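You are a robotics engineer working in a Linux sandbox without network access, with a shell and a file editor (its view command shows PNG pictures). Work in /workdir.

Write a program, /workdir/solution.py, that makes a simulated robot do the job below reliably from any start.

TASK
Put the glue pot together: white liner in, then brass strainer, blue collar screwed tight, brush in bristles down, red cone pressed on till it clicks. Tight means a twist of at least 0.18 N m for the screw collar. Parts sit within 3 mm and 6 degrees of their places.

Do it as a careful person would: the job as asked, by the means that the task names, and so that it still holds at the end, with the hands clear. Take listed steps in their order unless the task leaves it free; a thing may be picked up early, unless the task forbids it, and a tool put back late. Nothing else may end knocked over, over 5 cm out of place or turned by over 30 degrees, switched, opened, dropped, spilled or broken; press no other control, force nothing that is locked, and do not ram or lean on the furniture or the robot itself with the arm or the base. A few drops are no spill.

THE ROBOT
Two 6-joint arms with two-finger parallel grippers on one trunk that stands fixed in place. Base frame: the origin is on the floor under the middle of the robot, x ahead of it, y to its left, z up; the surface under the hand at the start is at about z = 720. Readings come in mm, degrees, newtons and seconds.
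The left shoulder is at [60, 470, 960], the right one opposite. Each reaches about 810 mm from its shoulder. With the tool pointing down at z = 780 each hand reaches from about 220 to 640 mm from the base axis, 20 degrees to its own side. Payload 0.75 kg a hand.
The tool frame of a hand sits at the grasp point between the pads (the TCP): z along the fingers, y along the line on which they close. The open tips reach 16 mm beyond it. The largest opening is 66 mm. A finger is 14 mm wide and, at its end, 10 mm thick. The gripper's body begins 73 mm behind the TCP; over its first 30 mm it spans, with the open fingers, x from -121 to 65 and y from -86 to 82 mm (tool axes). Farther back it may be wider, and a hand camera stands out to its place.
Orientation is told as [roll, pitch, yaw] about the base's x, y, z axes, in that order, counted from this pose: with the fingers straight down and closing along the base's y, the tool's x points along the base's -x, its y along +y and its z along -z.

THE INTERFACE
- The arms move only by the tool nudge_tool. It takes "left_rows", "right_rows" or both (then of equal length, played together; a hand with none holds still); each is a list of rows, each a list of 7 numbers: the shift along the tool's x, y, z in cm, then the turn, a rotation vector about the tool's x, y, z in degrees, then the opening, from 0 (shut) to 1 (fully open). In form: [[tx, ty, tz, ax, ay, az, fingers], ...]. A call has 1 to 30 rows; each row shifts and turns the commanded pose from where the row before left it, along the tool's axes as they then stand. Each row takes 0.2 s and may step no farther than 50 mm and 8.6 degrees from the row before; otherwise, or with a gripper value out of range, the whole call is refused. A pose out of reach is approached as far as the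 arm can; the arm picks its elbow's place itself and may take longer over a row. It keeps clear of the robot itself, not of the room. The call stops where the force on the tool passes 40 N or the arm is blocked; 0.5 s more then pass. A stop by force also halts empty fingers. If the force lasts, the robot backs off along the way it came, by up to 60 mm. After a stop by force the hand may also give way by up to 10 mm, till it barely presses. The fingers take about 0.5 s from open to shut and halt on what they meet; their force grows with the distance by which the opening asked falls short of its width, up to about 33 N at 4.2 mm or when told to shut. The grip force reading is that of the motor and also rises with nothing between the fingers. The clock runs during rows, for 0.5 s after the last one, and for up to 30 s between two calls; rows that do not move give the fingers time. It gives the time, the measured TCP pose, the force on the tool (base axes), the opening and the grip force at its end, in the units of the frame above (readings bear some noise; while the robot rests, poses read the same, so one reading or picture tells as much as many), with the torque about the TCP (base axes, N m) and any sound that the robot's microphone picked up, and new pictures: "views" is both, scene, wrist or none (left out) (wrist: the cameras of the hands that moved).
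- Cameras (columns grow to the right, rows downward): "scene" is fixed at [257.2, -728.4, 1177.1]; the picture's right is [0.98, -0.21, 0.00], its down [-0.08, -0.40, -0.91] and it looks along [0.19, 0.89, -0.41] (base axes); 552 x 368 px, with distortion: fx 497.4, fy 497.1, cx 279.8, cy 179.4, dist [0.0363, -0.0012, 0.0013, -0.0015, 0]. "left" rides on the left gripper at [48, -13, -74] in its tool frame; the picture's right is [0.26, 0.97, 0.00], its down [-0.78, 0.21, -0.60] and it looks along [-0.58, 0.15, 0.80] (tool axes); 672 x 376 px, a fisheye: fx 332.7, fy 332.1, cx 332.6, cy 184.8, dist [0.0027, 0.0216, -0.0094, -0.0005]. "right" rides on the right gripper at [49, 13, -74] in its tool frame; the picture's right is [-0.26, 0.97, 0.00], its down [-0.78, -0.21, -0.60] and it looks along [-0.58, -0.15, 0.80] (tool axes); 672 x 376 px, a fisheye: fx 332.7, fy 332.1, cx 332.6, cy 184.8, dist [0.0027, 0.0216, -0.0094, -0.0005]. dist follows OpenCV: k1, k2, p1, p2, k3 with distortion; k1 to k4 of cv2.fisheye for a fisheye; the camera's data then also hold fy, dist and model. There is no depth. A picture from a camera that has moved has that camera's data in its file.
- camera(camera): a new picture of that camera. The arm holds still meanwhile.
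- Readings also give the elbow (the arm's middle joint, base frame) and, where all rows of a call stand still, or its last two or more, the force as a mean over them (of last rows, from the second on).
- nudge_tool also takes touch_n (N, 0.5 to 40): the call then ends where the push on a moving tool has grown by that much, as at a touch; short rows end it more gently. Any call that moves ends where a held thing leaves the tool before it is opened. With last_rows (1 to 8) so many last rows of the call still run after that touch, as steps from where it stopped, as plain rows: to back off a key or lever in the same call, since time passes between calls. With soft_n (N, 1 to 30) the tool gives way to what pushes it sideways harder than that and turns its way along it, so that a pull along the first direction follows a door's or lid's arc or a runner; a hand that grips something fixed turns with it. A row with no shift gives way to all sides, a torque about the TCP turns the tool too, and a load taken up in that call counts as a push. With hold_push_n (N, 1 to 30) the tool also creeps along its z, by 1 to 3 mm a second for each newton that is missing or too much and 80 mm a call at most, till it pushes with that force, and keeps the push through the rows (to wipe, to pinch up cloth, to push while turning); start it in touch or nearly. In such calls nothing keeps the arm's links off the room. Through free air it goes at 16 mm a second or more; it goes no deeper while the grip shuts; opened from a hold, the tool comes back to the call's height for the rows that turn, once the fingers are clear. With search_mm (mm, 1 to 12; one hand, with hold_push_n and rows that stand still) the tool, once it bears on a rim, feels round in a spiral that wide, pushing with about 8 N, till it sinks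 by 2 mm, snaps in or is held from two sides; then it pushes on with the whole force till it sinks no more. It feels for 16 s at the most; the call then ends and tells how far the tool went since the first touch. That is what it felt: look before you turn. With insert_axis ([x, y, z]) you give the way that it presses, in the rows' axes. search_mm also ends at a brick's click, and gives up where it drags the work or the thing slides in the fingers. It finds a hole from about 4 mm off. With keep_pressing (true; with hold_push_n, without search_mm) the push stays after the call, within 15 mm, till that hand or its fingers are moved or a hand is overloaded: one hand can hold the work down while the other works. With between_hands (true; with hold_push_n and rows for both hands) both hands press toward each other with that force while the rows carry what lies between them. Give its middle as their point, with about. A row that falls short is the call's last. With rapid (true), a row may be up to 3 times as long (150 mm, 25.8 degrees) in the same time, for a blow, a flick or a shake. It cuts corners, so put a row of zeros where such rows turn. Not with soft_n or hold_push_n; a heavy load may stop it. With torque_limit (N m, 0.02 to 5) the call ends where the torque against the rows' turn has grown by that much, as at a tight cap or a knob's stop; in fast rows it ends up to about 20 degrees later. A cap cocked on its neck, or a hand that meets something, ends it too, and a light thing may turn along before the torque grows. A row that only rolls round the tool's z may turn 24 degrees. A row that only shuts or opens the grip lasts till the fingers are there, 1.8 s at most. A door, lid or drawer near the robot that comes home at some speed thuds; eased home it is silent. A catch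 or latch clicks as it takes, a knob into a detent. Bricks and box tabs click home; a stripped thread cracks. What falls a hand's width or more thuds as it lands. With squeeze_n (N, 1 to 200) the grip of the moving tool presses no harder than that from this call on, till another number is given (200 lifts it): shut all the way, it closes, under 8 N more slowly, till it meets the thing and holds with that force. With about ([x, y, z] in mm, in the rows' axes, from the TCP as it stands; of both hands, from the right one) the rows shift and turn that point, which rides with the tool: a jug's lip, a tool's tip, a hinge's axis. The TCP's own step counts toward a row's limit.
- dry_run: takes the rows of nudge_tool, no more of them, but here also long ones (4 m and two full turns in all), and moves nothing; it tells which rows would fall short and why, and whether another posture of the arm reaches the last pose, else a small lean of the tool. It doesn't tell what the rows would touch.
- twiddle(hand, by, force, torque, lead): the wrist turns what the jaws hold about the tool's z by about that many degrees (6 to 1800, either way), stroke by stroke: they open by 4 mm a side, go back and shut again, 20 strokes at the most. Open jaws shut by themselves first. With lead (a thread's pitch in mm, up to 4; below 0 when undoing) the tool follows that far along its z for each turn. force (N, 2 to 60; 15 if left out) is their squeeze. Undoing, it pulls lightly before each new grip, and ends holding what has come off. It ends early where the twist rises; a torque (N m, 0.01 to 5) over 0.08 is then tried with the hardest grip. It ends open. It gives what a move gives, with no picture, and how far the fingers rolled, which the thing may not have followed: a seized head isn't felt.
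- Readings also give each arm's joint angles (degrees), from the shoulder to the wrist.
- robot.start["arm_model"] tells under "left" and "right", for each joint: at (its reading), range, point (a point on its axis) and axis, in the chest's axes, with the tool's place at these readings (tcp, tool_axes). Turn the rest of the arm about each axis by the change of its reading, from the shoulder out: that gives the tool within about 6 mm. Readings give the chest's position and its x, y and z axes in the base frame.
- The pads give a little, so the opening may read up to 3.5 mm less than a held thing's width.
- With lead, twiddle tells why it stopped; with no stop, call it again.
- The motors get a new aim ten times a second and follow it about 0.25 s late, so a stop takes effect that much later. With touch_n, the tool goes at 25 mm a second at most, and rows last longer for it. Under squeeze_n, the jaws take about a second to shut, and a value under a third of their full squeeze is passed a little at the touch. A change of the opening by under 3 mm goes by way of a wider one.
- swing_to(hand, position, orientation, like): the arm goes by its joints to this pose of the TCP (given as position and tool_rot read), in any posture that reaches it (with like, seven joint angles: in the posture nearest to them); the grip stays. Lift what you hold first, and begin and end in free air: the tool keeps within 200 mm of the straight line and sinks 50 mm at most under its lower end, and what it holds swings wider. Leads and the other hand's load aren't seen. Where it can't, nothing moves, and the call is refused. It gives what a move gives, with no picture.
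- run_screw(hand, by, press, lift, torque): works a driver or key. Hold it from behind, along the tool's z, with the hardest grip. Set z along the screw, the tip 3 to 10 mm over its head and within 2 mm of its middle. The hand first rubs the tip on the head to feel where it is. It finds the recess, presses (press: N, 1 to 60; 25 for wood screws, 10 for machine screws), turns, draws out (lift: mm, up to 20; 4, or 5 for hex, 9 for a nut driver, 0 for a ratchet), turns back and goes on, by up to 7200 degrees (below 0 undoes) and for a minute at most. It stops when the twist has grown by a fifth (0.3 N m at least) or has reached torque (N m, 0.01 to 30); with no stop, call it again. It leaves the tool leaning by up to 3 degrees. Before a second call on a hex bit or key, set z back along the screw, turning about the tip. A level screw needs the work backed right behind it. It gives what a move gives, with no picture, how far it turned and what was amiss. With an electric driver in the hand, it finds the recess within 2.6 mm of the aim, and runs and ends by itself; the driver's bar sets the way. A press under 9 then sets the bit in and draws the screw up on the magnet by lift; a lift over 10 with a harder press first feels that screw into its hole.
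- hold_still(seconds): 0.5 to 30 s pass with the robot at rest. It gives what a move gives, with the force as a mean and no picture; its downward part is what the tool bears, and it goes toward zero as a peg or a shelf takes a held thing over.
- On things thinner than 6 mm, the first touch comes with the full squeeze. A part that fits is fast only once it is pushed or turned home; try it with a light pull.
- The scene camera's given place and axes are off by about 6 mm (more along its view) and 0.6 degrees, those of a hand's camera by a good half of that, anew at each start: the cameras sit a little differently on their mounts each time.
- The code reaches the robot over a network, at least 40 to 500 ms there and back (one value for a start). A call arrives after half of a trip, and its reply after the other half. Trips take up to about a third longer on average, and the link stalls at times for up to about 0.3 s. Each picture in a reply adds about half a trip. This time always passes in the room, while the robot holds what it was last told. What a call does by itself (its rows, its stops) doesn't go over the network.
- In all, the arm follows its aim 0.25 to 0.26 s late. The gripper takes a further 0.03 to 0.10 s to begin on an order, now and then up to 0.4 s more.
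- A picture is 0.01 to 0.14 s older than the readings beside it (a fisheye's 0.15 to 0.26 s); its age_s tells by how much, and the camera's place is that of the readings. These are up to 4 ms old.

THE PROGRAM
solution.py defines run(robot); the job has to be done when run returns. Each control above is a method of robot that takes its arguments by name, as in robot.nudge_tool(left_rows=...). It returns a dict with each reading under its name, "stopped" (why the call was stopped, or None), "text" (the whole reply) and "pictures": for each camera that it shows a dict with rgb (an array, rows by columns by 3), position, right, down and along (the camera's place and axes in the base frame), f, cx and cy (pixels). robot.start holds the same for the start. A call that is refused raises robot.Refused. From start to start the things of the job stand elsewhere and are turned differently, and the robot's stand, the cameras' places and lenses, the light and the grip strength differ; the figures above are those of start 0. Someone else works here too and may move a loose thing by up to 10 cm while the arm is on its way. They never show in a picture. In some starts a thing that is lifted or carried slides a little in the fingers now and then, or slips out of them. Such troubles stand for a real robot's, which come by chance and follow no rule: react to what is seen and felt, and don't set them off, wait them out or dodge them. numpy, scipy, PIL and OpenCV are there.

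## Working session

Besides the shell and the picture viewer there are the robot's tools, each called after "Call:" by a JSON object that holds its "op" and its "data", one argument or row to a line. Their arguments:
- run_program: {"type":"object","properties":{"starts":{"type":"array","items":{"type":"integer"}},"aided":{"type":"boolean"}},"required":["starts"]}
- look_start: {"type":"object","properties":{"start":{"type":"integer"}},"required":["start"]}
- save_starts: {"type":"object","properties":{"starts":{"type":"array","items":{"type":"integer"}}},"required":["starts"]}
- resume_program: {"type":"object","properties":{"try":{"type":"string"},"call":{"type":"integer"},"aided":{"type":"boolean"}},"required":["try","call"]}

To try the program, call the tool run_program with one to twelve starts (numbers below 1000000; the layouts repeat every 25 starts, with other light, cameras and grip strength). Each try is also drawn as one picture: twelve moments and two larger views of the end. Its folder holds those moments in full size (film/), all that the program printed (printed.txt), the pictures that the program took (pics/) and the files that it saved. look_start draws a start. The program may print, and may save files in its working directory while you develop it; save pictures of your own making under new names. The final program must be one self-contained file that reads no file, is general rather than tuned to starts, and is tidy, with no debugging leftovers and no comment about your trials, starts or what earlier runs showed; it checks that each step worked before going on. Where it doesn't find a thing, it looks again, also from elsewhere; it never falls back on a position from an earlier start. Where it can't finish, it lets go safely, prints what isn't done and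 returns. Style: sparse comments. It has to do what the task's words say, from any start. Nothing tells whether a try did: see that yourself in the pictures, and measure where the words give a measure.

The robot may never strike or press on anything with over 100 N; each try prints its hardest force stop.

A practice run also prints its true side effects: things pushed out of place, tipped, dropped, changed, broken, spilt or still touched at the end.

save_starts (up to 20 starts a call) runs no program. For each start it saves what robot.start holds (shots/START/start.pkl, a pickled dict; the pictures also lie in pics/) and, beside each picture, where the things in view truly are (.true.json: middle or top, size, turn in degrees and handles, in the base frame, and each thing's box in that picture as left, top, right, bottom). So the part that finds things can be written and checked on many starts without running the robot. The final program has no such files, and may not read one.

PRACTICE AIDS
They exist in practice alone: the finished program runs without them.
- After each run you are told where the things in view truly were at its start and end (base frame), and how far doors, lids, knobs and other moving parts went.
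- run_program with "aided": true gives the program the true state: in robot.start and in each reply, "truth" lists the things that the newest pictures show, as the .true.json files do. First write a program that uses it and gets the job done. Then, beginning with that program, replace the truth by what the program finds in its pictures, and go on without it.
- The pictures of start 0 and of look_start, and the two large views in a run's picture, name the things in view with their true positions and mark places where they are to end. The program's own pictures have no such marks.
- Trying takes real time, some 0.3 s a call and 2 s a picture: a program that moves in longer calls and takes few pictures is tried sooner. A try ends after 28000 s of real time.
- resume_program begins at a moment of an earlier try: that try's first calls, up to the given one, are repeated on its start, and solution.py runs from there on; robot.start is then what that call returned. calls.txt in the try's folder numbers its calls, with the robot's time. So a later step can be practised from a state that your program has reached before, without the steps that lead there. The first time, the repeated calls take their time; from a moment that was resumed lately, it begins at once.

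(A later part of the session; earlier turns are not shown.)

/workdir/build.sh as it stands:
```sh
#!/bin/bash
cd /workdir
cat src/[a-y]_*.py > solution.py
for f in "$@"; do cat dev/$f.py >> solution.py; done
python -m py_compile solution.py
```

Call:
{"op": "run_program", "data": {
  "starts": [123,124,125,126,127,128,129,130,131,132,133,134],
  "aided": false
}}

```text
start 123: the program ran to its end; ended at 560 s after 184 calls; force stops 0; side effects: none; picture: runs/040_start123/film.png
truly, at the start (base frame, mm): glue pot middle [362.0, -104.0, 759.0], turned 4.0 degrees; liner middle [306.0, 129.0, 755.0], turned 140.0 degrees; strainer middle [429.0, 44.0, 755.0], turned -106.0 degrees; pot brush middle [470.0, -278.0, 777.0], turned -54.0 degrees; screw collar middle [341.0, -264.0, 740.0], turned -38.0 degrees; cone cap middle [473.0, -186.0, 748.0], turned 178.0 degrees; brush holder middle [492.0, -60.0, 749.0], turned -90.0 degrees; gluer switch middle [582.0, 205.0, 831.0], turned to -45.0 degrees (shut -45.0, open 45.0); belt switch middle [582.0, 262.0, 831.0], turned to -45.0 degrees (shut -45.0, open 45.0); belt speed dial middle [582.0, 319.0, 831.0], turned to -45.0 degrees (shut -45.0, open 45.0); heater switch middle [582.0, 376.0, 831.0], turned to -45.0 degrees (shut -45.0, open 45.0)
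truly, at the end (base frame, mm): glue pot middle [363.0, -103.0, 759.0], turned 4.0 degrees; screw collar middle [363.0, -103.0, 810.0], turned -36.0 degrees; cone cap middle [363.0, -103.0, 849.0], turned -145.0 degrees; heater switch middle [582.0, 376.0, 831.0], turned to -45.0 degrees (shut -45.0, open 45.0); belt speed dial middle [582.0, 319.0, 831.0], turned to -45.0 degrees (shut -45.0, open 45.0); temperature dial middle [582.0, 433.0, 831.0], turned to 0.0 degrees (shut -45.0, open 45.0); belt switch middle [582.0, 262.0, 831.0], turned to -45.0 degrees (shut -45.0, open 45.0); gluer switch middle [582.0, 205.0, 831.0], turned to -45.0 degrees (shut -45.0, open 45.0); brush holder middle [492.0, -60.0, 749.0], turned -90.0 degrees
truly, parts that move: gluer switch turns from -45 (shut) to 45 (open) degrees: -45 at the start, -45 to -45 on the way, -45 at the end; belt switch turns from -45 (shut) to 45 (open) degrees: -45 at the start, -45 to -45 on the way, -45 at the end; belt speed dial turns from -45 (shut) to 45 (open) degrees: -45 at the start, -45 to -45 on the way, -45 at the end; heater switch turns from -45 (shut) to 45 (open) degrees: -45 at the start, -45 to -45 on the way, -45 at the end; temperature dial turns from -45 (shut) to 45 (open) degrees: 0 at the start, 0 to 0 on the way, 0 at the end
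The glue pot is put together.

start 124: the program ran to its end; ended at 704 s after 217 calls; force stops 0; side effects: none; picture: runs/040_start124/film.png
truly, at the start (base frame, mm): glue pot middle [465.0, -72.0, 759.0], turned -85.0 degrees; liner middle [494.0, 154.0, 755.0], turned 82.0 degrees; strainer middle [517.0, 51.0, 755.0], turned -72.0 degrees; pot brush middle [590.0, 113.0, 777.0], turned -55.0 degrees; screw collar middle [425.0, 54.0, 740.0], turned 10.0 degrees; cone cap middle [432.0, -181.0, 748.0], turned 7.0 degrees; brush holder middle [592.0, -60.0, 749.0], turned -90.0 degrees; gluer switch middle [682.0, 205.0, 831.0], turned to -45.0 degrees (shut -45.0, open 45.0); belt switch middle [682.0, 262.0, 831.0], turned to -45.0 degrees (shut -45.0, open 45.0)
truly, at the end (base frame, mm): glue pot middle [466.0, -72.0, 759.0], turned -85.0 degrees; screw collar middle [466.0, -72.0, 810.0], turned -28.0 degrees; cone cap middle [466.0, -72.0, 849.0], turned 16.0 degrees; heater switch middle [682.0, 376.0, 831.0], turned to -45.0 degrees (shut -45.0, open 45.0); belt speed dial middle [682.0, 319.0, 831.0], turned to -45.0 degrees (shut -45.0, open 45.0); temperature dial middle [682.0, 433.0, 831.0], turned to 0.0 degrees (shut -45.0, open 45.0); belt switch middle [682.0, 262.0, 831.0], turned to -45.0 degrees (shut -45.0, open 45.0); gluer switch middle [682.0, 205.0, 831.0], turned to -45.0 degrees (shut -45.0, open 45.0)
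truly, parts that move: gluer switch turns from -45 (shut) to 45 (open) degrees: -45 at the start, -45 to -45 on the way, -45 at the end; belt switch turns from -45 (shut) to 45 (open) degrees: -45 at the start, -45 to -45 on the way, -45 at the end; belt speed dial turns from -45 (shut) to 45 (open) degrees: -45 at the start, -45 to -45 on the way, -45 at the end; heater switch turns from -45 (shut) to 45 (open) degrees: -45 at the start, -45 to -45 on the way, -45 at the end; temperature dial turns from -45 (shut) to 45 (open) degrees: 0 at the start, 0 to 0 on the way, 0 at the end
With the liner: the liner does not show.
With the liner: the liner does not show.
The glue pot is put together.

start 125: the program ran to its end; ended at 736 s after 213 calls; force stops 0; side effects: none; picture: runs/040_start125/film.png
truly, at the start (base frame, mm): glue pot middle [457.0, -91.0, 759.0], turned -86.0 degrees; liner middle [526.0, 185.0, 755.0], turned -6.0 degrees; strainer middle [539.0, 60.0, 755.0], turned -27.0 degrees; pot brush middle [414.0, 47.0, 777.0], turned 87.0 degrees; screw collar middle [444.0, -239.0, 740.0], turned 71.0 degrees; cone cap middle [533.0, -221.0, 748.0], turned 46.0 degrees; brush holder middle [592.0, -60.0, 749.0], turned -90.0 degrees; gluer switch middle [682.0, 205.0, 831.0], turned to -45.0 degrees (shut -45.0, open 45.0); belt switch middle [682.0, 262.0, 831.0], turned to -45.0 degrees (shut -45.0, open 45.0)
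truly, at the end (base frame, mm): glue pot middle [457.0, -90.0, 759.0], turned -87.0 degrees; screw collar middle [457.0, -90.0, 810.0], turned 69.0 degrees; cone cap middle [457.0, -90.0, 849.0], turned 57.0 degrees; heater switch middle [682.0, 376.0, 831.0], turned to -45.0 degrees (shut -45.0, open 45.0); belt speed dial middle [682.0, 319.0, 831.0], turned to -45.0 degrees (shut -45.0, open 45.0); temperature dial middle [682.0, 433.0, 831.0], turned to 0.0 degrees (shut -45.0, open 45.0); belt switch middle [682.0, 262.0, 831.0], turned to -45.0 degrees (shut -45.0, open 45.0); gluer switch middle [682.0, 205.0, 831.0], turned to -45.0 degrees (shut -45.0, open 45.0)
truly, parts that move: gluer switch turns from -45 (shut) to 45 (open) degrees: -45 at the start, -45 to -45 on the way, -45 at the end; belt switch turns from -45 (shut) to 45 (open) degrees: -45 at the start, -45 to -45 on the way, -45 at the end; belt speed dial turns from -45 (shut) to 45 (open) degrees: -45 at the start, -45 to -45 on the way, -45 at the end; heater switch turns from -45 (shut) to 45 (open) degrees: -45 at the start, -45 to -45 on the way, -45 at the end; temperature dial turns from -45 (shut) to 45 (open) degrees: 0 at the start, 0 to 0 on the way, 0 at the end
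With the strainer: stopped in row 12 (left hand): the held thing left the tool; the commanded pose is now the measured one.
The glue pot is put together.

start 126: the program ran to its end; ended at 582 s after 205 calls; force stops 0; side effects: none; picture: runs/040_start126/film.png
truly, at the start (base frame, mm): glue pot middle [359.0, 35.0, 759.0], turned -81.0 degrees; liner middle [495.0, 143.0, 755.0], turned -8.0 degrees; strainer middle [436.0, 223.0, 755.0], turned -126.0 degrees; pot brush middle [329.0, -109.0, 777.0], turned -15.0 degrees; screw collar middle [492.0, -49.0, 740.0], turned -70.0 degrees; cone cap middle [403.0, -137.0, 748.0], turned -76.0 degrees; gluer switch middle [582.0, 305.0, 831.0], turned to -45.0 degrees (shut -45.0, open 45.0); belt switch middle [582.0, 362.0, 831.0], turned to -45.0 degrees (shut -45.0, open 45.0); belt speed dial middle [582.0, 419.0, 831.0], turned to -45.0 degrees (shut -45.0, open 45.0); heater switch middle [582.0, 476.0, 831.0], turned to -45.0 degrees (shut -45.0, open 45.0); brush holder middle [492.0, 40.0, 749.0], turned -90.0 degrees; temperature dial middle [582.0, 533.0, 831.0], turned to 0.0 degrees (shut -45.0, open 45.0)
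truly, at the end (base frame, mm): glue pot middle [359.0, 34.0, 759.0], turned -81.0 degrees; screw collar middle [359.0, 34.0, 810.0], turned -67.0 degrees; cone cap middle [359.0, 34.0, 849.0], turned -69.0 degrees; belt switch middle [582.0, 362.0, 831.0], turned to -45.0 degrees (shut -45.0, open 45.0); belt speed dial middle [582.0, 419.0, 831.0], turned to -45.0 degrees (shut -45.0, open 45.0); gluer switch middle [582.0, 305.0, 831.0], turned to -45.0 degrees (shut -45.0, open 45.0); heater switch middle [582.0, 476.0, 831.0], turned to -45.0 degrees (shut -45.0, open 45.0); temperature dial middle [582.0, 533.0, 831.0], turned to 0.0 degrees (shut -45.0, open 45.0); brush holder middle [492.0, 40.0, 749.0], turned -90.0 degrees
truly, parts that move: gluer switch turns from -45 (shut) to 45 (open) degrees: -45 at the start, -45 to -45 on the way, -45 at the end; belt switch turns from -45 (shut) to 45 (open) degrees: -45 at the start, -45 to -45 on the way, -45 at the end; belt speed dial turns from -45 (shut) to 45 (open) degrees: -45 at the start, -45 to -45 on the way, -45 at the end; heater switch turns from -45 (shut) to 45 (open) degrees: -45 at the start, -45 to -45 on the way, -45 at the end; temperature dial turns from -45 (shut) to 45 (open) degrees: 0 at the start, 0 to 0 on the way, 0 at the end
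With the brush: the right hand does not settle.
The glue pot is put together.

start 127: the program ran to its end; ended at 508 s after 175 calls; force stops 0; side effects: none; picture: runs/040_start127/film.png
truly, at the start (base frame, mm): glue pot middle [405.0, 96.0, 759.0], turned -83.0 degrees; liner middle [423.0, 252.0, 755.0], turned -162.0 degrees; strainer middle [554.0, 238.0, 755.0], turned 107.0 degrees; pot brush middle [557.0, -102.0, 777.0], turned 17.0 degrees; screw collar middle [464.0, -112.0, 740.0], turned 29.0 degrees; cone cap middle [456.0, -12.0, 748.0], turned 99.0 degrees; gluer switch middle [632.0, 355.0, 831.0], turned to -45.0 degrees (shut -45.0, open 45.0); brush holder middle [542.0, 90.0, 749.0], turned -90.0 degrees; belt switch middle [632.0, 412.0, 831.0], turned to -45.0 degrees (shut -45.0, open 45.0)
truly, at the end (base frame, mm): glue pot middle [406.0, 96.0, 759.0], turned -84.0 degrees; screw collar middle [406.0, 96.0, 810.0], turned 70.0 degrees; cone cap middle [406.0, 96.0, 849.0], turned 79.0 degrees; belt switch middle [632.0, 412.0, 831.0], turned to -45.0 degrees (shut -45.0, open 45.0); gluer switch middle [632.0, 355.0, 831.0], turned to -45.0 degrees (shut -45.0, open 45.0); belt speed dial middle [632.0, 469.0, 831.0], turned to -45.0 degrees (shut -45.0, open 45.0); heater switch middle [632.0, 526.0, 831.0], turned to -45.0 degrees (shut -45.0, open 45.0); temperature dial middle [632.0, 583.0, 831.0], turned to 0.0 degrees (shut -45.0, open 45.0); brush holder middle [542.0, 90.0, 749.0], turned -90.0 degrees
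truly, parts that move: gluer switch turns from -45 (shut) to 45 (open) degrees: -45 at the start, -45 to -45 on the way, -45 at the end; belt switch turns from -45 (shut) to 45 (open) degrees: -45 at the start, -45 to -45 on the way, -45 at the end; belt speed dial turns from -45 (shut) to 45 (open) degrees: -45 at the start, -45 to -45 on the way, -45 at the end; heater switch turns from -45 (shut) to 45 (open) degrees: -45 at the start, -45 to -45 on the way, -45 at the end; temperature dial turns from -45 (shut) to 45 (open) degrees: 0 at the start, 0 to 0 on the way, 0 at the end; glue roller turns from 0 (shut) to 360 (open) degrees: 0 at the start, 0 to 0 on the way, 0 at the end
The glue pot is put together.

start 128: the program ran to its end; ended at 525 s after 185 calls; force stops 0; side effects: none; picture: runs/040_start128/film.png
truly, at the start (base frame, mm): glue pot middle [439.0, 89.0, 759.0], turned -92.0 degrees; liner middle [553.0, 174.0, 755.0], turned 32.0 degrees; strainer middle [445.0, 262.0, 755.0], turned 71.0 degrees; pot brush middle [545.0, -3.0, 777.0], turned 176.0 degrees; screw collar middle [407.0, -29.0, 740.0], turned -132.0 degrees; cone cap middle [506.0, -96.0, 748.0], turned -58.0 degrees; gluer switch middle [682.0, 355.0, 831.0], turned to -45.0 degrees (shut -45.0, open 45.0); belt switch middle [682.0, 412.0, 831.0], turned to -45.0 degrees (shut -45.0, open 45.0); belt speed dial middle [682.0, 469.0, 831.0], turned to -45.0 degrees (shut -45.0, open 45.0); heater switch middle [682.0, 526.0, 831.0], turned to -45.0 degrees (shut -45.0, open 45.0); brush holder middle [592.0, 90.0, 749.0], turned -90.0 degrees; temperature dial middle [682.0, 583.0, 831.0], turned to 0.0 degrees (shut -45.0, open 45.0)
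truly, at the end (base frame, mm): glue pot middle [440.0, 88.0, 759.0], turned -92.0 degrees; screw collar middle [440.0, 88.0, 810.0], turned -120.0 degrees; cone cap middle [440.0, 88.0, 849.0], turned 11.0 degrees; belt switch middle [682.0, 412.0, 831.0], turned to -45.0 degrees (shut -45.0, open 45.0); gluer switch middle [682.0, 355.0, 831.0], turned to -45.0 degrees (shut -45.0, open 45.0); belt speed dial middle [682.0, 469.0, 831.0], turned to -45.0 degrees (shut -45.0, open 45.0); heater switch middle [682.0, 526.0, 831.0], turned to -45.0 degrees (shut -45.0, open 45.0); temperature dial middle [682.0, 583.0, 831.0], turned to 0.0 degrees (shut -45.0, open 45.0)
truly, parts that move: gluer switch turns from -45 (shut) to 45 (open) degrees: -45 at the start, -45 to -45 on the way, -45 at the end; belt switch turns from -45 (shut) to 45 (open) degrees: -45 at the start, -45 to -45 on the way, -45 at the end; belt speed dial turns from -45 (shut) to 45 (open) degrees: -45 at the start, -45 to -45 on the way, -45 at the end; heater switch turns from -45 (shut) to 45 (open) degrees: -45 at the start, -45 to -45 on the way, -45 at the end; temperature dial turns from -45 (shut) to 45 (open) degrees: 0 at the start, 0 to 0 on the way, 0 at the end
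The glue pot is put together.

start 129: the program ran to its end; ended at 542 s after 188 calls; force stops 0; side effects: none; picture: runs/040_start129/film.png
truly, at the start (base frame, mm): glue pot middle [454.0, 47.0, 759.0], turned -94.0 degrees; liner middle [462.0, 161.0, 755.0], turned -113.0 degrees; strainer middle [596.0, 161.0, 755.0], turned -115.0 degrees; pot brush middle [517.0, -145.0, 777.0], turned 45.0 degrees; screw collar middle [435.0, -138.0, 740.0], turned 122.0 degrees; cone cap middle [585.0, -34.0, 748.0], turned -73.0 degrees; gluer switch middle [682.0, 305.0, 831.0], turned to -45.0 degrees (shut -45.0, open 45.0); brush holder middle [592.0, 40.0, 749.0], turned -90.0 degrees; belt switch middle [682.0, 362.0, 831.0], turned to -45.0 degrees (shut -45.0, open 45.0); belt speed dial middle [682.0, 419.0, 831.0], turned to -45.0 degrees (shut -45.0, open 45.0)
truly, at the end (base frame, mm): glue pot middle [455.0, 47.0, 759.0], turned -94.0 degrees; screw collar middle [455.0, 47.0, 810.0], turned 163.0 degrees; cone cap middle [455.0, 47.0, 849.0], turned -58.0 degrees; belt switch middle [682.0, 362.0, 831.0], turned to -45.0 degrees (shut -45.0, open 45.0); belt speed dial middle [682.0, 419.0, 831.0], turned to -45.0 degrees (shut -45.0, open 45.0); gluer switch middle [682.0, 305.0, 831.0], turned to -45.0 degrees (shut -45.0, open 45.0); heater switch middle [682.0, 476.0, 831.0], turned to -45.0 degrees (shut -45.0, open 45.0); temperature dial middle [682.0, 533.0, 831.0], turned to 0.0 degrees (shut -45.0, open 45.0)
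truly, parts that move: gluer switch turns from -45 (shut) to 45 (open) degrees: -45 at the start, -45 to -45 on the way, -45 at the end; belt switch turns from -45 (shut) to 45 (open) degrees: -45 at the start, -45 to -45 on the way, -45 at the end; belt speed dial turns from -45 (shut) to 45 (open) degrees: -45 at the start, -45 to -45 on the way, -45 at the end; heater switch turns from -45 (shut) to 45 (open) degrees: -45 at the start, -45 to -45 on the way, -45 at the end; temperature dial turns from -45 (shut) to 45 (open) degrees: 0 at the start, 0 to 0 on the way, 0 at the end
With the liner: the liner has moved.
The glue pot is put together.

start 130: the program ran to its end; ended at 526 s after 178 calls; force stops 0; side effects: none; picture: runs/040_start130/film.png
truly, at the start (base frame, mm): glue pot middle [508.0, 117.0, 759.0], turned 162.0 degrees; liner middle [341.0, 175.0, 755.0], turned -153.0 degrees; strainer middle [356.0, -169.0, 755.0], turned 49.0 degrees; pot brush middle [429.0, -87.0, 777.0], turned -6.0 degrees; screw collar middle [341.0, 34.0, 740.0], turned 172.0 degrees; cone cap middle [317.0, -47.0, 748.0], turned 164.0 degrees; gluer switch middle [582.0, 255.0, 831.0], turned to -45.0 degrees (shut -45.0, open 45.0); brush holder middle [492.0, -10.0, 749.0], turned -90.0 degrees; belt switch middle [582.0, 312.0, 831.0], turned to -45.0 degrees (shut -45.0, open 45.0); belt speed dial middle [582.0, 369.0, 831.0], turned to -45.0 degrees (shut -45.0, open 45.0)
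truly, at the end (base frame, mm): glue pot middle [509.0, 116.0, 759.0], turned 162.0 degrees; screw collar middle [509.0, 116.0, 810.0], turned -127.0 degrees; cone cap middle [509.0, 116.0, 849.0], turned -177.0 degrees; heater switch middle [582.0, 426.0, 831.0], turned to -45.0 degrees (shut -45.0, open 45.0); belt speed dial middle [582.0, 369.0, 831.0], turned to -45.0 degrees (shut -45.0, open 45.0); temperature dial middle [582.0, 483.0, 831.0], turned to 0.0 degrees (shut -45.0, open 45.0); belt switch middle [582.0, 312.0, 831.0], turned to -45.0 degrees (shut -45.0, open 45.0); gluer switch middle [582.0, 255.0, 831.0], turned to -45.0 degrees (shut -45.0, open 45.0)
truly, parts that move: gluer switch turns from -45 (shut) to 45 (open) degrees: -45 at the start, -45 to -45 on the way, -45 at the end; belt switch turns from -45 (shut) to 45 (open) degrees: -45 at the start, -45 to -45 on the way, -45 at the end; belt speed dial turns from -45 (shut) to 45 (open) degrees: -45 at the start, -45 to -45 on the way, -45 at the end; temperature dial turns from -45 (shut) to 45 (open) degrees: 0 at the start, 0 to 0 on the way, 0 at the end; heater switch turns from -45 (shut) to 45 (open) degrees: -45 at the start, -45 to -45 on the way, -45 at the end
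The glue pot is put together.

start 131: the program ran to its end; ended at 506 s after 181 calls; force stops 0; side effects: none; picture: runs/040_start131/film.png
truly, at the start (base frame, mm): glue pot middle [403.0, 88.0, 759.0], turned -106.0 degrees; liner middle [422.0, 307.0, 755.0], turned -93.0 degrees; strainer middle [536.0, 210.0, 755.0], turned -38.0 degrees; pot brush middle [553.0, 15.0, 777.0], turned -25.0 degrees; screw collar middle [445.0, -53.0, 740.0], turned 86.0 degrees; cone cap middle [482.0, -151.0, 748.0], turned -166.0 degrees; gluer switch middle [632.0, 355.0, 831.0], turned to -45.0 degrees (shut -45.0, open 45.0); belt switch middle [632.0, 412.0, 831.0], turned to -45.0 degrees (shut -45.0, open 45.0); brush holder middle [542.0, 90.0, 749.0], turned -90.0 degrees; heater switch middle [632.0, 526.0, 831.0], turned to -45.0 degrees (shut -45.0, open 45.0); temperature dial middle [632.0, 583.0, 831.0], turned to 0.0 degrees (shut -45.0, open 45.0)
truly, at the end (base frame, mm): glue pot middle [404.0, 88.0, 759.0], turned -106.0 degrees; screw collar middle [404.0, 88.0, 810.0], turned 78.0 degrees; cone cap middle [404.0, 88.0, 849.0], turned 126.0 degrees; belt switch middle [632.0, 412.0, 831.0], turned to -45.0 degrees (shut -45.0, open 45.0); gluer switch middle [632.0, 355.0, 831.0], turned to -45.0 degrees (shut -45.0, open 45.0); belt speed dial middle [632.0, 469.0, 831.0], turned to -45.0 degrees (shut -45.0, open 45.0); heater switch middle [632.0, 526.0, 831.0], turned to -45.0 degrees (shut -45.0, open 45.0); temperature dial middle [632.0, 583.0, 831.0], turned to 0.0 degrees (shut -45.0, open 45.0); brush holder middle [542.0, 90.0, 749.0], turned -90.0 degrees
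truly, parts that move: gluer switch turns from -45 (shut) to 45 (open) degrees: -45 at the start, -45 to -45 on the way, -45 at the end; belt switch turns from -45 (shut) to 45 (open) degrees: -45 at the start, -45 to -45 on the way, -45 at the end; heater switch turns from -45 (shut) to 45 (open) degrees: -45 at the start, -45 to -45 on the way, -45 at the end; temperature dial turns from -45 (shut) to 45 (open) degrees: 0 at the start, 0 to 0 on the way, 0 at the end; belt speed dial turns from -45 (shut) to 45 (open) degrees: -45 at the start, -45 to -45 on the way, -45 at the end
The glue pot is put together.

start 132: the program ran to its end; ended at 604 s after 209 calls; force stops 0; side effects: none; picture: runs/040_start132/film.png
truly, at the start (base frame, mm): glue pot middle [420.0, 196.0, 759.0], turned -17.0 degrees; liner middle [550.0, 284.0, 755.0], turned 135.0 degrees; strainer middle [471.0, 42.0, 755.0], turned -49.0 degrees; pot brush middle [534.0, -60.0, 777.0], turned 150.0 degrees; screw collar middle [402.0, -106.0, 740.0], turned 15.0 degrees; cone cap middle [391.0, 2.0, 748.0], turned 55.0 degrees; gluer switch middle [632.0, 405.0, 831.0], turned to -45.0 degrees (shut -45.0, open 45.0); belt switch middle [632.0, 462.0, 831.0], turned to -45.0 degrees (shut -45.0, open 45.0); belt speed dial middle [632.0, 519.0, 831.0], turned to -45.0 degrees (shut -45.0, open 45.0); brush holder middle [542.0, 140.0, 749.0], turned -90.0 degrees; temperature dial middle [632.0, 633.0, 831.0], turned to 0.0 degrees (shut -45.0, open 45.0)
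truly, at the end (base frame, mm): glue pot middle [421.0, 195.0, 759.0], turned -17.0 degrees; screw collar middle [421.0, 195.0, 810.0], turned -143.0 degrees; cone cap middle [421.0, 195.0, 849.0], turned 73.0 degrees; belt speed dial middle [632.0, 519.0, 831.0], turned to -45.0 degrees (shut -45.0, open 45.0); belt switch middle [632.0, 462.0, 831.0], turned to -45.0 degrees (shut -45.0, open 45.0); heater switch middle [632.0, 576.0, 831.0], turned to -45.0 degrees (shut -45.0, open 45.0); gluer switch middle [632.0, 405.0, 831.0], turned to -45.0 degrees (shut -45.0, open 45.0); temperature dial middle [632.0, 633.0, 831.0], turned to 0.0 degrees (shut -45.0, open 45.0)
truly, parts that move: gluer switch turns from -45 (shut) to 45 (open) degrees: -45 at the start, -45 to -45 on the way, -45 at the end; belt switch turns from -45 (shut) to 45 (open) degrees: -45 at the start, -45 to -45 on the way, -45 at the end; belt speed dial turns from -45 (shut) to 45 (open) degrees: -45 at the start, -45 to -45 on the way, -45 at the end; temperature dial turns from -45 (shut) to 45 (open) degrees: 0 at the start, 0 to 0 on the way, 0 at the end; heater switch turns from -45 (shut) to 45 (open) degrees: -45 at the start, -45 to -45 on the way, -45 at the end; glue roller turns from 0 (shut) to 360 (open) degrees: 0 at the start, 0 to 0 on the way, 0 at the end
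With the collar: the fingers do not get round the collar.
The glue pot is put together.

start 133: the program ran to its end; ended at 647 s after 206 calls; force stops 0; side effects: none; picture: runs/040_start133/film.png
truly, at the start (base frame, mm): glue pot middle [486.0, -71.0, 759.0], turned -2.0 degrees; liner middle [488.0, 180.0, 755.0], turned 74.0 degrees; strainer middle [581.0, 76.0, 755.0], turned 62.0 degrees; pot brush middle [498.0, 107.0, 777.0], turned 3.0 degrees; screw collar middle [502.0, -270.0, 740.0], turned 59.0 degrees; cone cap middle [613.0, -89.0, 748.0], turned -78.0 degrees; brush holder middle [592.0, -10.0, 749.0], turned -90.0 degrees; gluer switch middle [682.0, 255.0, 831.0], turned to -45.0 degrees (shut -45.0, open 45.0)
truly, at the end (base frame, mm): glue pot middle [487.0, -70.0, 759.0], turned -3.0 degrees; screw collar middle [487.0, -70.0, 810.0], turned 70.0 degrees; cone cap middle [487.0, -70.0, 849.0], turned -80.0 degrees; belt speed dial middle [682.0, 369.0, 831.0], turned to -45.0 degrees (shut -45.0, open 45.0); heater switch middle [682.0, 426.0, 831.0], turned to -45.0 degrees (shut -45.0, open 45.0); belt switch middle [682.0, 312.0, 831.0], turned to -45.0 degrees (shut -45.0, open 45.0); temperature dial middle [682.0, 483.0, 831.0], turned to 0.0 degrees (shut -45.0, open 45.0); gluer switch middle [682.0, 255.0, 831.0], turned to -45.0 degrees (shut -45.0, open 45.0)
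truly, parts that move: gluer switch turns from -45 (shut) to 45 (open) degrees: -45 at the start, -45 to -45 on the way, -45 at the end; belt switch turns from -45 (shut) to 45 (open) degrees: -45 at the start, -45 to -45 on the way, -45 at the end; belt speed dial turns from -45 (shut) to 45 (open) degrees: -45 at the start, -45 to -45 on the way, -45 at the end; heater switch turns from -45 (shut) to 45 (open) degrees: -45 at the start, -45 to -45 on the way, -45 at the end; temperature dial turns from -45 (shut) to 45 (open) degrees: 0 at the start, 0 to 0 on the way, 0 at the end
The glue pot is put together.

start 134: the program ran to its end; ended at 649 s after 204 calls; force stops 0; side effects: none; picture: runs/040_start134/film.png
truly, at the start (base frame, mm): glue pot middle [504.0, 66.0, 759.0], turned -106.0 degrees; liner middle [639.0, 135.0, 755.0], turned 29.0 degrees; strainer middle [595.0, 219.0, 755.0], turned -155.0 degrees; pot brush middle [471.0, 268.0, 777.0], turned -166.0 degrees; screw collar middle [496.0, -144.0, 740.0], turned 108.0 degrees; cone cap middle [619.0, -107.0, 748.0], turned -1.0 degrees; brush holder middle [642.0, 40.0, 749.0], turned -90.0 degrees; gluer switch middle [732.0, 305.0, 831.0], turned to -45.0 degrees (shut -45.0, open 45.0); belt switch middle [732.0, 362.0, 831.0], turned to -45.0 degrees (shut -45.0, open 45.0)
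truly, at the end (base frame, mm): glue pot middle [484.0, 79.0, 759.0], turned -105.0 degrees; screw collar middle [484.0, 79.0, 810.0], turned 30.0 degrees; cone cap middle [484.0, 79.0, 849.0], turned 40.0 degrees; belt switch middle [732.0, 362.0, 831.0], turned to -45.0 degrees (shut -45.0, open 45.0); belt speed dial middle [732.0, 419.0, 831.0], turned to -45.0 degrees (shut -45.0, open 45.0); gluer switch middle [732.0, 305.0, 831.0], turned to -45.0 degrees (shut -45.0, open 45.0); heater switch middle [732.0, 476.0, 831.0], turned to -45.0 degrees (shut -45.0, open 45.0); temperature dial middle [732.0, 533.0, 831.0], turned to 0.0 degrees (shut -45.0, open 45.0)
truly, parts that move: gluer switch turns from -45 (shut) to 45 (open) degrees: -45 at the start, -45 to -45 on the way, -45 at the end; belt switch turns from -45 (shut) to 45 (open) degrees: -45 at the start, -45 to -45 on the way, -45 at the end; heater switch turns from -45 (shut) to 45 (open) degrees: -45 at the start, -45 to -45 on the way, -45 at the end; temperature dial turns from -45 (shut) to 45 (open) degrees: 0 at the start, 0 to 0 on the way, 0 at the end; belt speed dial turns from -45 (shut) to 45 (open) degrees: -45 at the start, -45 to -45 on the way, -45 at the end
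The glue pot is put together.
```

View /workdir/runs/040_start124/film.png

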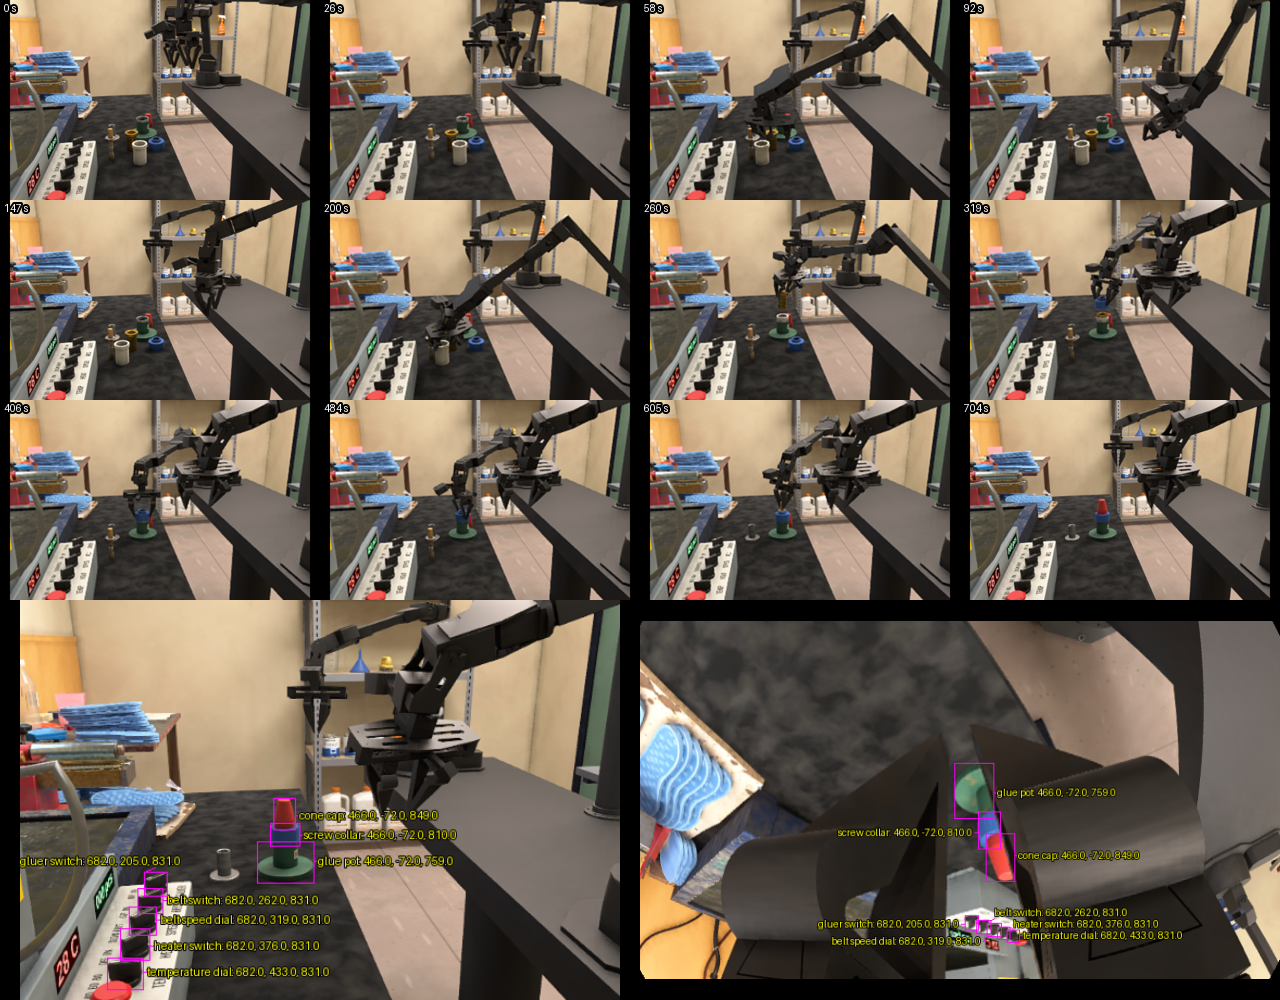

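View /workdir/runs/040_start125/film.png

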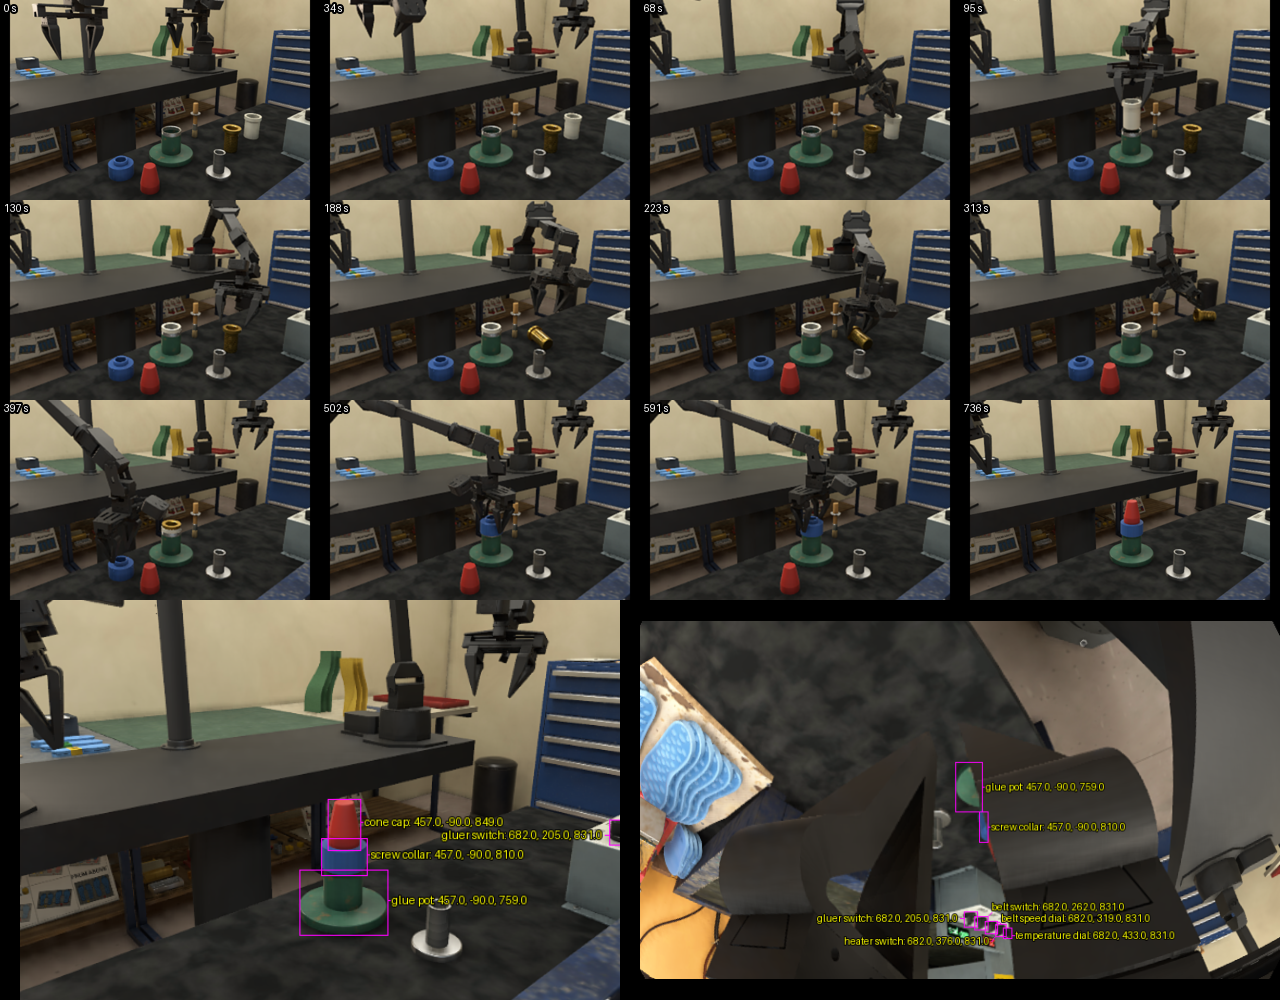

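```bash
cd /workdir; ls runs/040_start124; head -70 runs/040_start124/calls.txt | cut -c1-200; ls runs/040_start124/pics | grep png | head -40 | tr '\n' ' '
```

```text
calls.txt
film
film.png
pics
printed.txt
solution.py
1 9.5 s nudge_tool
2 10.3 s nudge_tool
3 13.9 s nudge_tool
4 14.7 s nudge_tool
5 25.9 s nudge_tool
6 26.6 s nudge_tool
7 31.6 s nudge_tool
8 32.4 s nudge_tool
9 36.1 s nudge_tool
10 36.9 s nudge_tool
11 47.6 s nudge_tool
12 48.4 s nudge_tool
13 58.5 s nudge_tool
14 59.2 s nudge_tool
15 61.3 s nudge_tool
16 65.5 s nudge_tool
17 92.2 s nudge_tool
18 93.2 s nudge_tool
19 94.0 s nudge_tool
20 101.2 s nudge_tool
21 121.0 s nudge_tool
22 146.0 s nudge_tool
23 146.8 s nudge_tool
24 173.1 s nudge_tool
25 173.9 s nudge_tool
26 183.2 s nudge_tool
27 184.0 s nudge_tool
28 191.9 s nudge_tool
29 192.7 s nudge_tool
30 200.3 s nudge_tool
31 202.1 s nudge_tool
32 202.9 s nudge_tool
33 210.7 s nudge_tool
34 211.5 s nudge_tool
35 216.5 s nudge_tool
36 217.3 s nudge_tool
37 226.4 s nudge_tool
38 227.2 s nudge_tool
39 231.2 s nudge_tool
40 233.2 s nudge_tool
41 234.0 s nudge_tool
42 241.2 s nudge_tool
43 242.0 s nudge_tool
44 245.6 s nudge_tool
45 246.4 s nudge_tool
46 248.7 s nudge_tool
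47 249.5 s nudge_tool
48 251.2 s nudge_tool
49 253.0 s nudge_tool
50 253.8 s nudge_tool
51 259.8 s nudge_tool
52 260.6 s nudge_tool
53 263.9 s nudge_tool
54 264.7 s nudge_tool
55 272.6 s nudge_tool
56 273.4 s nudge_tool
57 276.1 s nudge_tool
58 278.2 s nudge_tool
59 279.0 s nudge_tool
60 289.3 s nudge_tool
61 290.1 s nudge_tool
62 296.8 s nudge_tool
63 297.6 s nudge_tool
64 301.1 s nudge_tool
65 301.9 s nudge_tool
66 305.3 s nudge_tool
67 306.1 s nudge_tool
68 307.9 s nudge_tool
69 309.7 s nudge_tool
70 310.5 s nudge_tool
000_left.png 000_right.png 000_scene.png 003_right.png 005_right.png 009_right.png 012_left.png 014_left.png 018_left.png 021_left.png 022_left.png 022_right.png 022_scene.png 023_left.png 023_right.png 023_scene.png 027_left.png 028_left.png 028_right.png 028_scene.png 029_left.png 029_right.png 029_scene.png 032_left.png 032_scene.png 035_left.png 038_left.png 040_left.png 044_left.png 046_left.png 046_right.png 049_left.png 049_right.png 052_left.png 052_right.png 055_left.png 055_right.png 058_left.png 060_left.png 062_left.png 
```

```bash
cd /workdir/runs/040_start124/pics; python - <<'E'
import cv2,numpy as np
fs='018_left 021_left 022_left 022_scene 027_left 028_left 032_left 035_left'.split()
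ims=[cv2.resize(cv2.imread(f+'.png'),(672,376)) for f in fs]
for f,i in zip(fs,ims):cv2.putText(i,f,(5,20),0,.6,(0,255,255),2)
cv2.imwrite('/tmp/o.png',np.vstack([np.hstack(ims[k:k+2]) for k in range(0,8,2)]))
E
cd /workdir; ./build.sh z_dev
```

```text
(no output)
```

View /tmp/o.png

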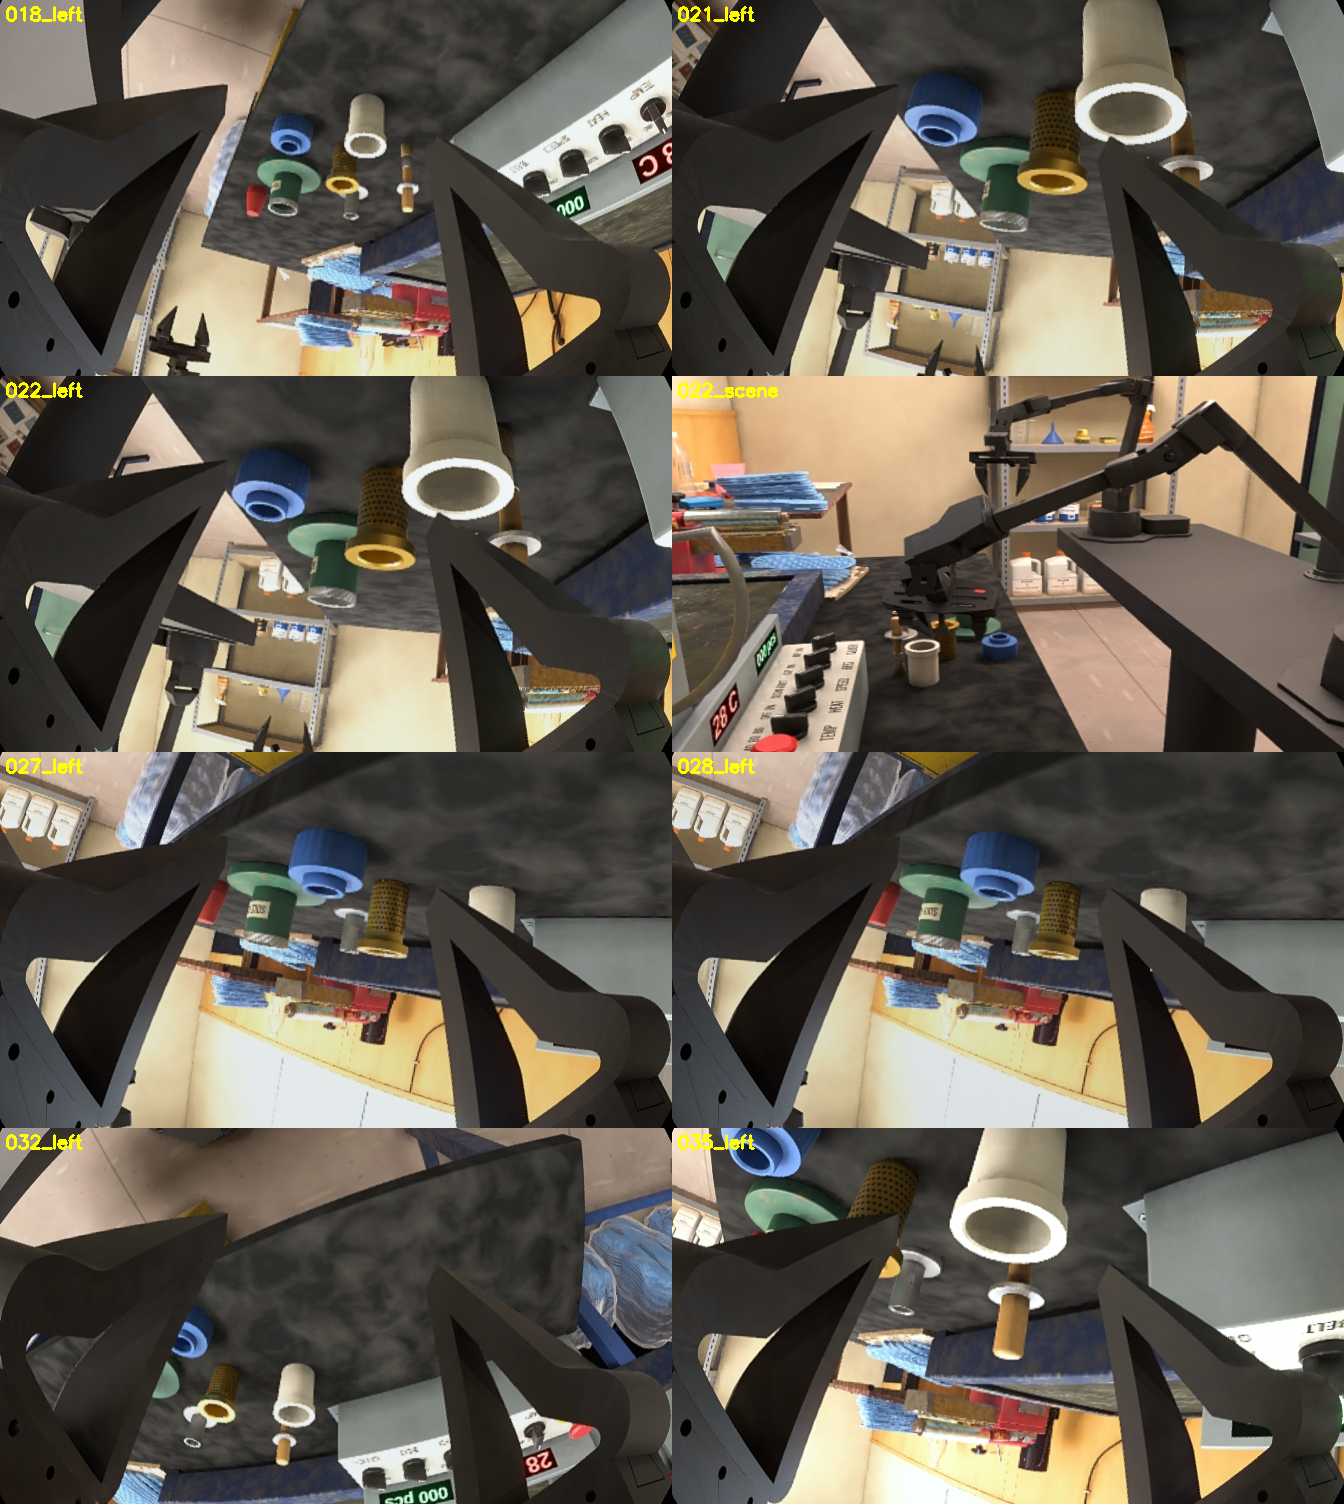

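Call:
{"op": "run_program", "data": {
  "starts": [124,126,132],
  "aided": true
}}

```text
start 124: the program ran to its end; ended at 572 s after 211 calls; force stops 0; side effects: none; picture: runs/041_start124/film.png
truly, at the start (base frame, mm): glue pot middle [465.0, -72.0, 759.0], turned -85.0 degrees; liner middle [494.0, 154.0, 755.0], turned 82.0 degrees; strainer middle [517.0, 51.0, 755.0], turned -72.0 degrees; pot brush middle [590.0, 113.0, 777.0], turned -55.0 degrees; screw collar middle [425.0, 54.0, 740.0], turned 10.0 degrees; cone cap middle [432.0, -181.0, 748.0], turned 7.0 degrees; brush holder middle [592.0, -60.0, 749.0], turned -90.0 degrees; gluer switch middle [682.0, 205.0, 831.0], turned to -45.0 degrees (shut -45.0, open 45.0); belt switch middle [682.0, 262.0, 831.0], turned to -45.0 degrees (shut -45.0, open 45.0)
truly, at the end (base frame, mm): glue pot middle [466.0, -72.0, 759.0], turned -85.0 degrees; screw collar middle [466.0, -72.0, 810.0], turned -27.0 degrees; cone cap middle [466.0, -72.0, 849.0], turned 5.0 degrees; heater switch middle [682.0, 376.0, 831.0], turned to -45.0 degrees (shut -45.0, open 45.0); belt speed dial middle [682.0, 319.0, 831.0], turned to -45.0 degrees (shut -45.0, open 45.0); temperature dial middle [682.0, 433.0, 831.0], turned to 0.0 degrees (shut -45.0, open 45.0); belt switch middle [682.0, 262.0, 831.0], turned to -45.0 degrees (shut -45.0, open 45.0); gluer switch middle [682.0, 205.0, 831.0], turned to -45.0 degrees (shut -45.0, open 45.0)
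truly, parts that move: gluer switch turns from -45 (shut) to 45 (open) degrees: -45 at the start, -45 to -45 on the way, -45 at the end; belt switch turns from -45 (shut) to 45 (open) degrees: -45 at the start, -45 to -45 on the way, -45 at the end; belt speed dial turns from -45 (shut) to 45 (open) degrees: -45 at the start, -45 to -45 on the way, -45 at the end; heater switch turns from -45 (shut) to 45 (open) degrees: -45 at the start, -45 to -45 on the way, -45 at the end; temperature dial turns from -45 (shut) to 45 (open) degrees: 0 at the start, 0 to 0 on the way, 0 at the end
The glue pot is put together.
real 556 cpu 95 calls 211

start 126: the program ran to its end; ended at 490 s after 182 calls; force stops 0; side effects: none; picture: runs/041_start126/film.png
truly, at the start (base frame, mm): glue pot middle [359.0, 35.0, 759.0], turned -81.0 degrees; liner middle [495.0, 143.0, 755.0], turned -8.0 degrees; strainer middle [436.0, 223.0, 755.0], turned -126.0 degrees; pot brush middle [329.0, -109.0, 777.0], turned -15.0 degrees; screw collar middle [492.0, -49.0, 740.0], turned -70.0 degrees; cone cap middle [403.0, -137.0, 748.0], turned -76.0 degrees; gluer switch middle [582.0, 305.0, 831.0], turned to -45.0 degrees (shut -45.0, open 45.0); belt switch middle [582.0, 362.0, 831.0], turned to -45.0 degrees (shut -45.0, open 45.0); belt speed dial middle [582.0, 419.0, 831.0], turned to -45.0 degrees (shut -45.0, open 45.0); heater switch middle [582.0, 476.0, 831.0], turned to -45.0 degrees (shut -45.0, open 45.0); brush holder middle [492.0, 40.0, 749.0], turned -90.0 degrees; temperature dial middle [582.0, 533.0, 831.0], turned to 0.0 degrees (shut -45.0, open 45.0)
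truly, at the end (base frame, mm): glue pot middle [360.0, 34.0, 759.0], turned -82.0 degrees; screw collar middle [360.0, 34.0, 810.0], turned -75.0 degrees; cone cap middle [360.0, 34.0, 849.0], turned -71.0 degrees; belt switch middle [582.0, 362.0, 831.0], turned to -45.0 degrees (shut -45.0, open 45.0); belt speed dial middle [582.0, 419.0, 831.0], turned to -45.0 degrees (shut -45.0, open 45.0); gluer switch middle [582.0, 305.0, 831.0], turned to -45.0 degrees (shut -45.0, open 45.0); heater switch middle [582.0, 476.0, 831.0], turned to -45.0 degrees (shut -45.0, open 45.0); temperature dial middle [582.0, 533.0, 831.0], turned to 0.0 degrees (shut -45.0, open 45.0); brush holder middle [492.0, 40.0, 749.0], turned -90.0 degrees; size 41 right insole middle [751.0, -363.0, 754.0]
truly, parts that move: gluer switch turns from -45 (shut) to 45 (open) degrees: -45 at the start, -45 to -45 on the way, -45 at the end; belt switch turns from -45 (shut) to 45 (open) degrees: -45 at the start, -45 to -45 on the way, -45 at the end; belt speed dial turns from -45 (shut) to 45 (open) degrees: -45 at the start, -45 to -45 on the way, -45 at the end; heater switch turns from -45 (shut) to 45 (open) degrees: -45 at the start, -45 to -45 on the way, -45 at the end; temperature dial turns from -45 (shut) to 45 (open) degrees: 0 at the start, 0 to 0 on the way, 0 at the end
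The glue pot is put together.
real 489 cpu 86 calls 182

start 132: the program ran to its end; ended at 438 s after 84 calls; force stops 0; side effects: none; picture: runs/041_start132/film.png
truly, at the start (base frame, mm): glue pot middle [420.0, 196.0, 759.0], turned -17.0 degrees; liner middle [550.0, 284.0, 755.0], turned 135.0 degrees; strainer middle [471.0, 42.0, 755.0], turned -49.0 degrees; pot brush middle [534.0, -60.0, 777.0], turned 150.0 degrees; screw collar middle [402.0, -106.0, 740.0], turned 15.0 degrees; cone cap middle [391.0, 2.0, 748.0], turned 55.0 degrees; gluer switch middle [632.0, 405.0, 831.0], turned to -45.0 degrees (shut -45.0, open 45.0); belt switch middle [632.0, 462.0, 831.0], turned to -45.0 degrees (shut -45.0, open 45.0); belt speed dial middle [632.0, 519.0, 831.0], turned to -45.0 degrees (shut -45.0, open 45.0); brush holder middle [542.0, 140.0, 749.0], turned -90.0 degrees; temperature dial middle [632.0, 633.0, 831.0], turned to 0.0 degrees (shut -45.0, open 45.0)
truly, at the end (base frame, mm): glue pot middle [420.0, 196.0, 759.0], turned -17.0 degrees; liner middle [420.0, 196.0, 772.0], turned 55.0 degrees; strainer middle [551.0, -37.0, 742.0], turned -90.0 degrees; pot brush middle [573.0, -112.0, 734.0], turned -159.0 degrees; screw collar middle [402.0, -106.0, 740.0], turned 15.0 degrees; cone cap middle [391.0, 2.0, 748.0], turned 55.0 degrees; belt speed dial middle [632.0, 519.0, 831.0], turned to -45.0 degrees (shut -45.0, open 45.0); belt switch middle [632.0, 462.0, 831.0], turned to -45.0 degrees (shut -45.0, open 45.0); heater switch middle [632.0, 576.0, 831.0], turned to -45.0 degrees (shut -45.0, open 45.0); gluer switch middle [632.0, 405.0, 831.0], turned to -45.0 degrees (shut -45.0, open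 45.0); temperature dial middle [632.0, 633.0, 831.0], turned to 0.0 degrees (shut -45.0, open 45.0)
truly, parts that move: gluer switch turns from -45 (shut) to 45 (open) degrees: -45 at the start, -45 to -45 on the way, -45 at the end; belt switch turns from -45 (shut) to 45 (open) degrees: -45 at the start, -45 to -45 on the way, -45 at the end; belt speed dial turns from -45 (shut) to 45 (open) degrees: -45 at the start, -45 to -45 on the way, -45 at the end; temperature dial turns from -45 (shut) to 45 (open) degrees: 0 at the start, 0 to 0 on the way, 0 at the end; heater switch turns from -45 (shut) to 45 (open) degrees: -45 at the start, -45 to -45 on the way, -45 at the end
With the strainer: stopped in row 9 (left hand): the held thing left the tool; the commanded pose is now the measured one.
With the strainer: no hand has a way to move the strainer.
With the strainer: the brush does not show.
With the strainer: no hand has a way to move the brush.
With the strainer: no hand has a way to move the brush.
With the strainer: no hand has a way to move the brush.
With the strainer: no hand has a way to move the brush.
With the strainer: no hand has a way to move the brush.
With the strainer: no hand has a way to move the brush.
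Giving up: the strainer does not get into its place.
Not done: strainer, collar, brush, cone.
real 438 cpu 204 calls 84
```

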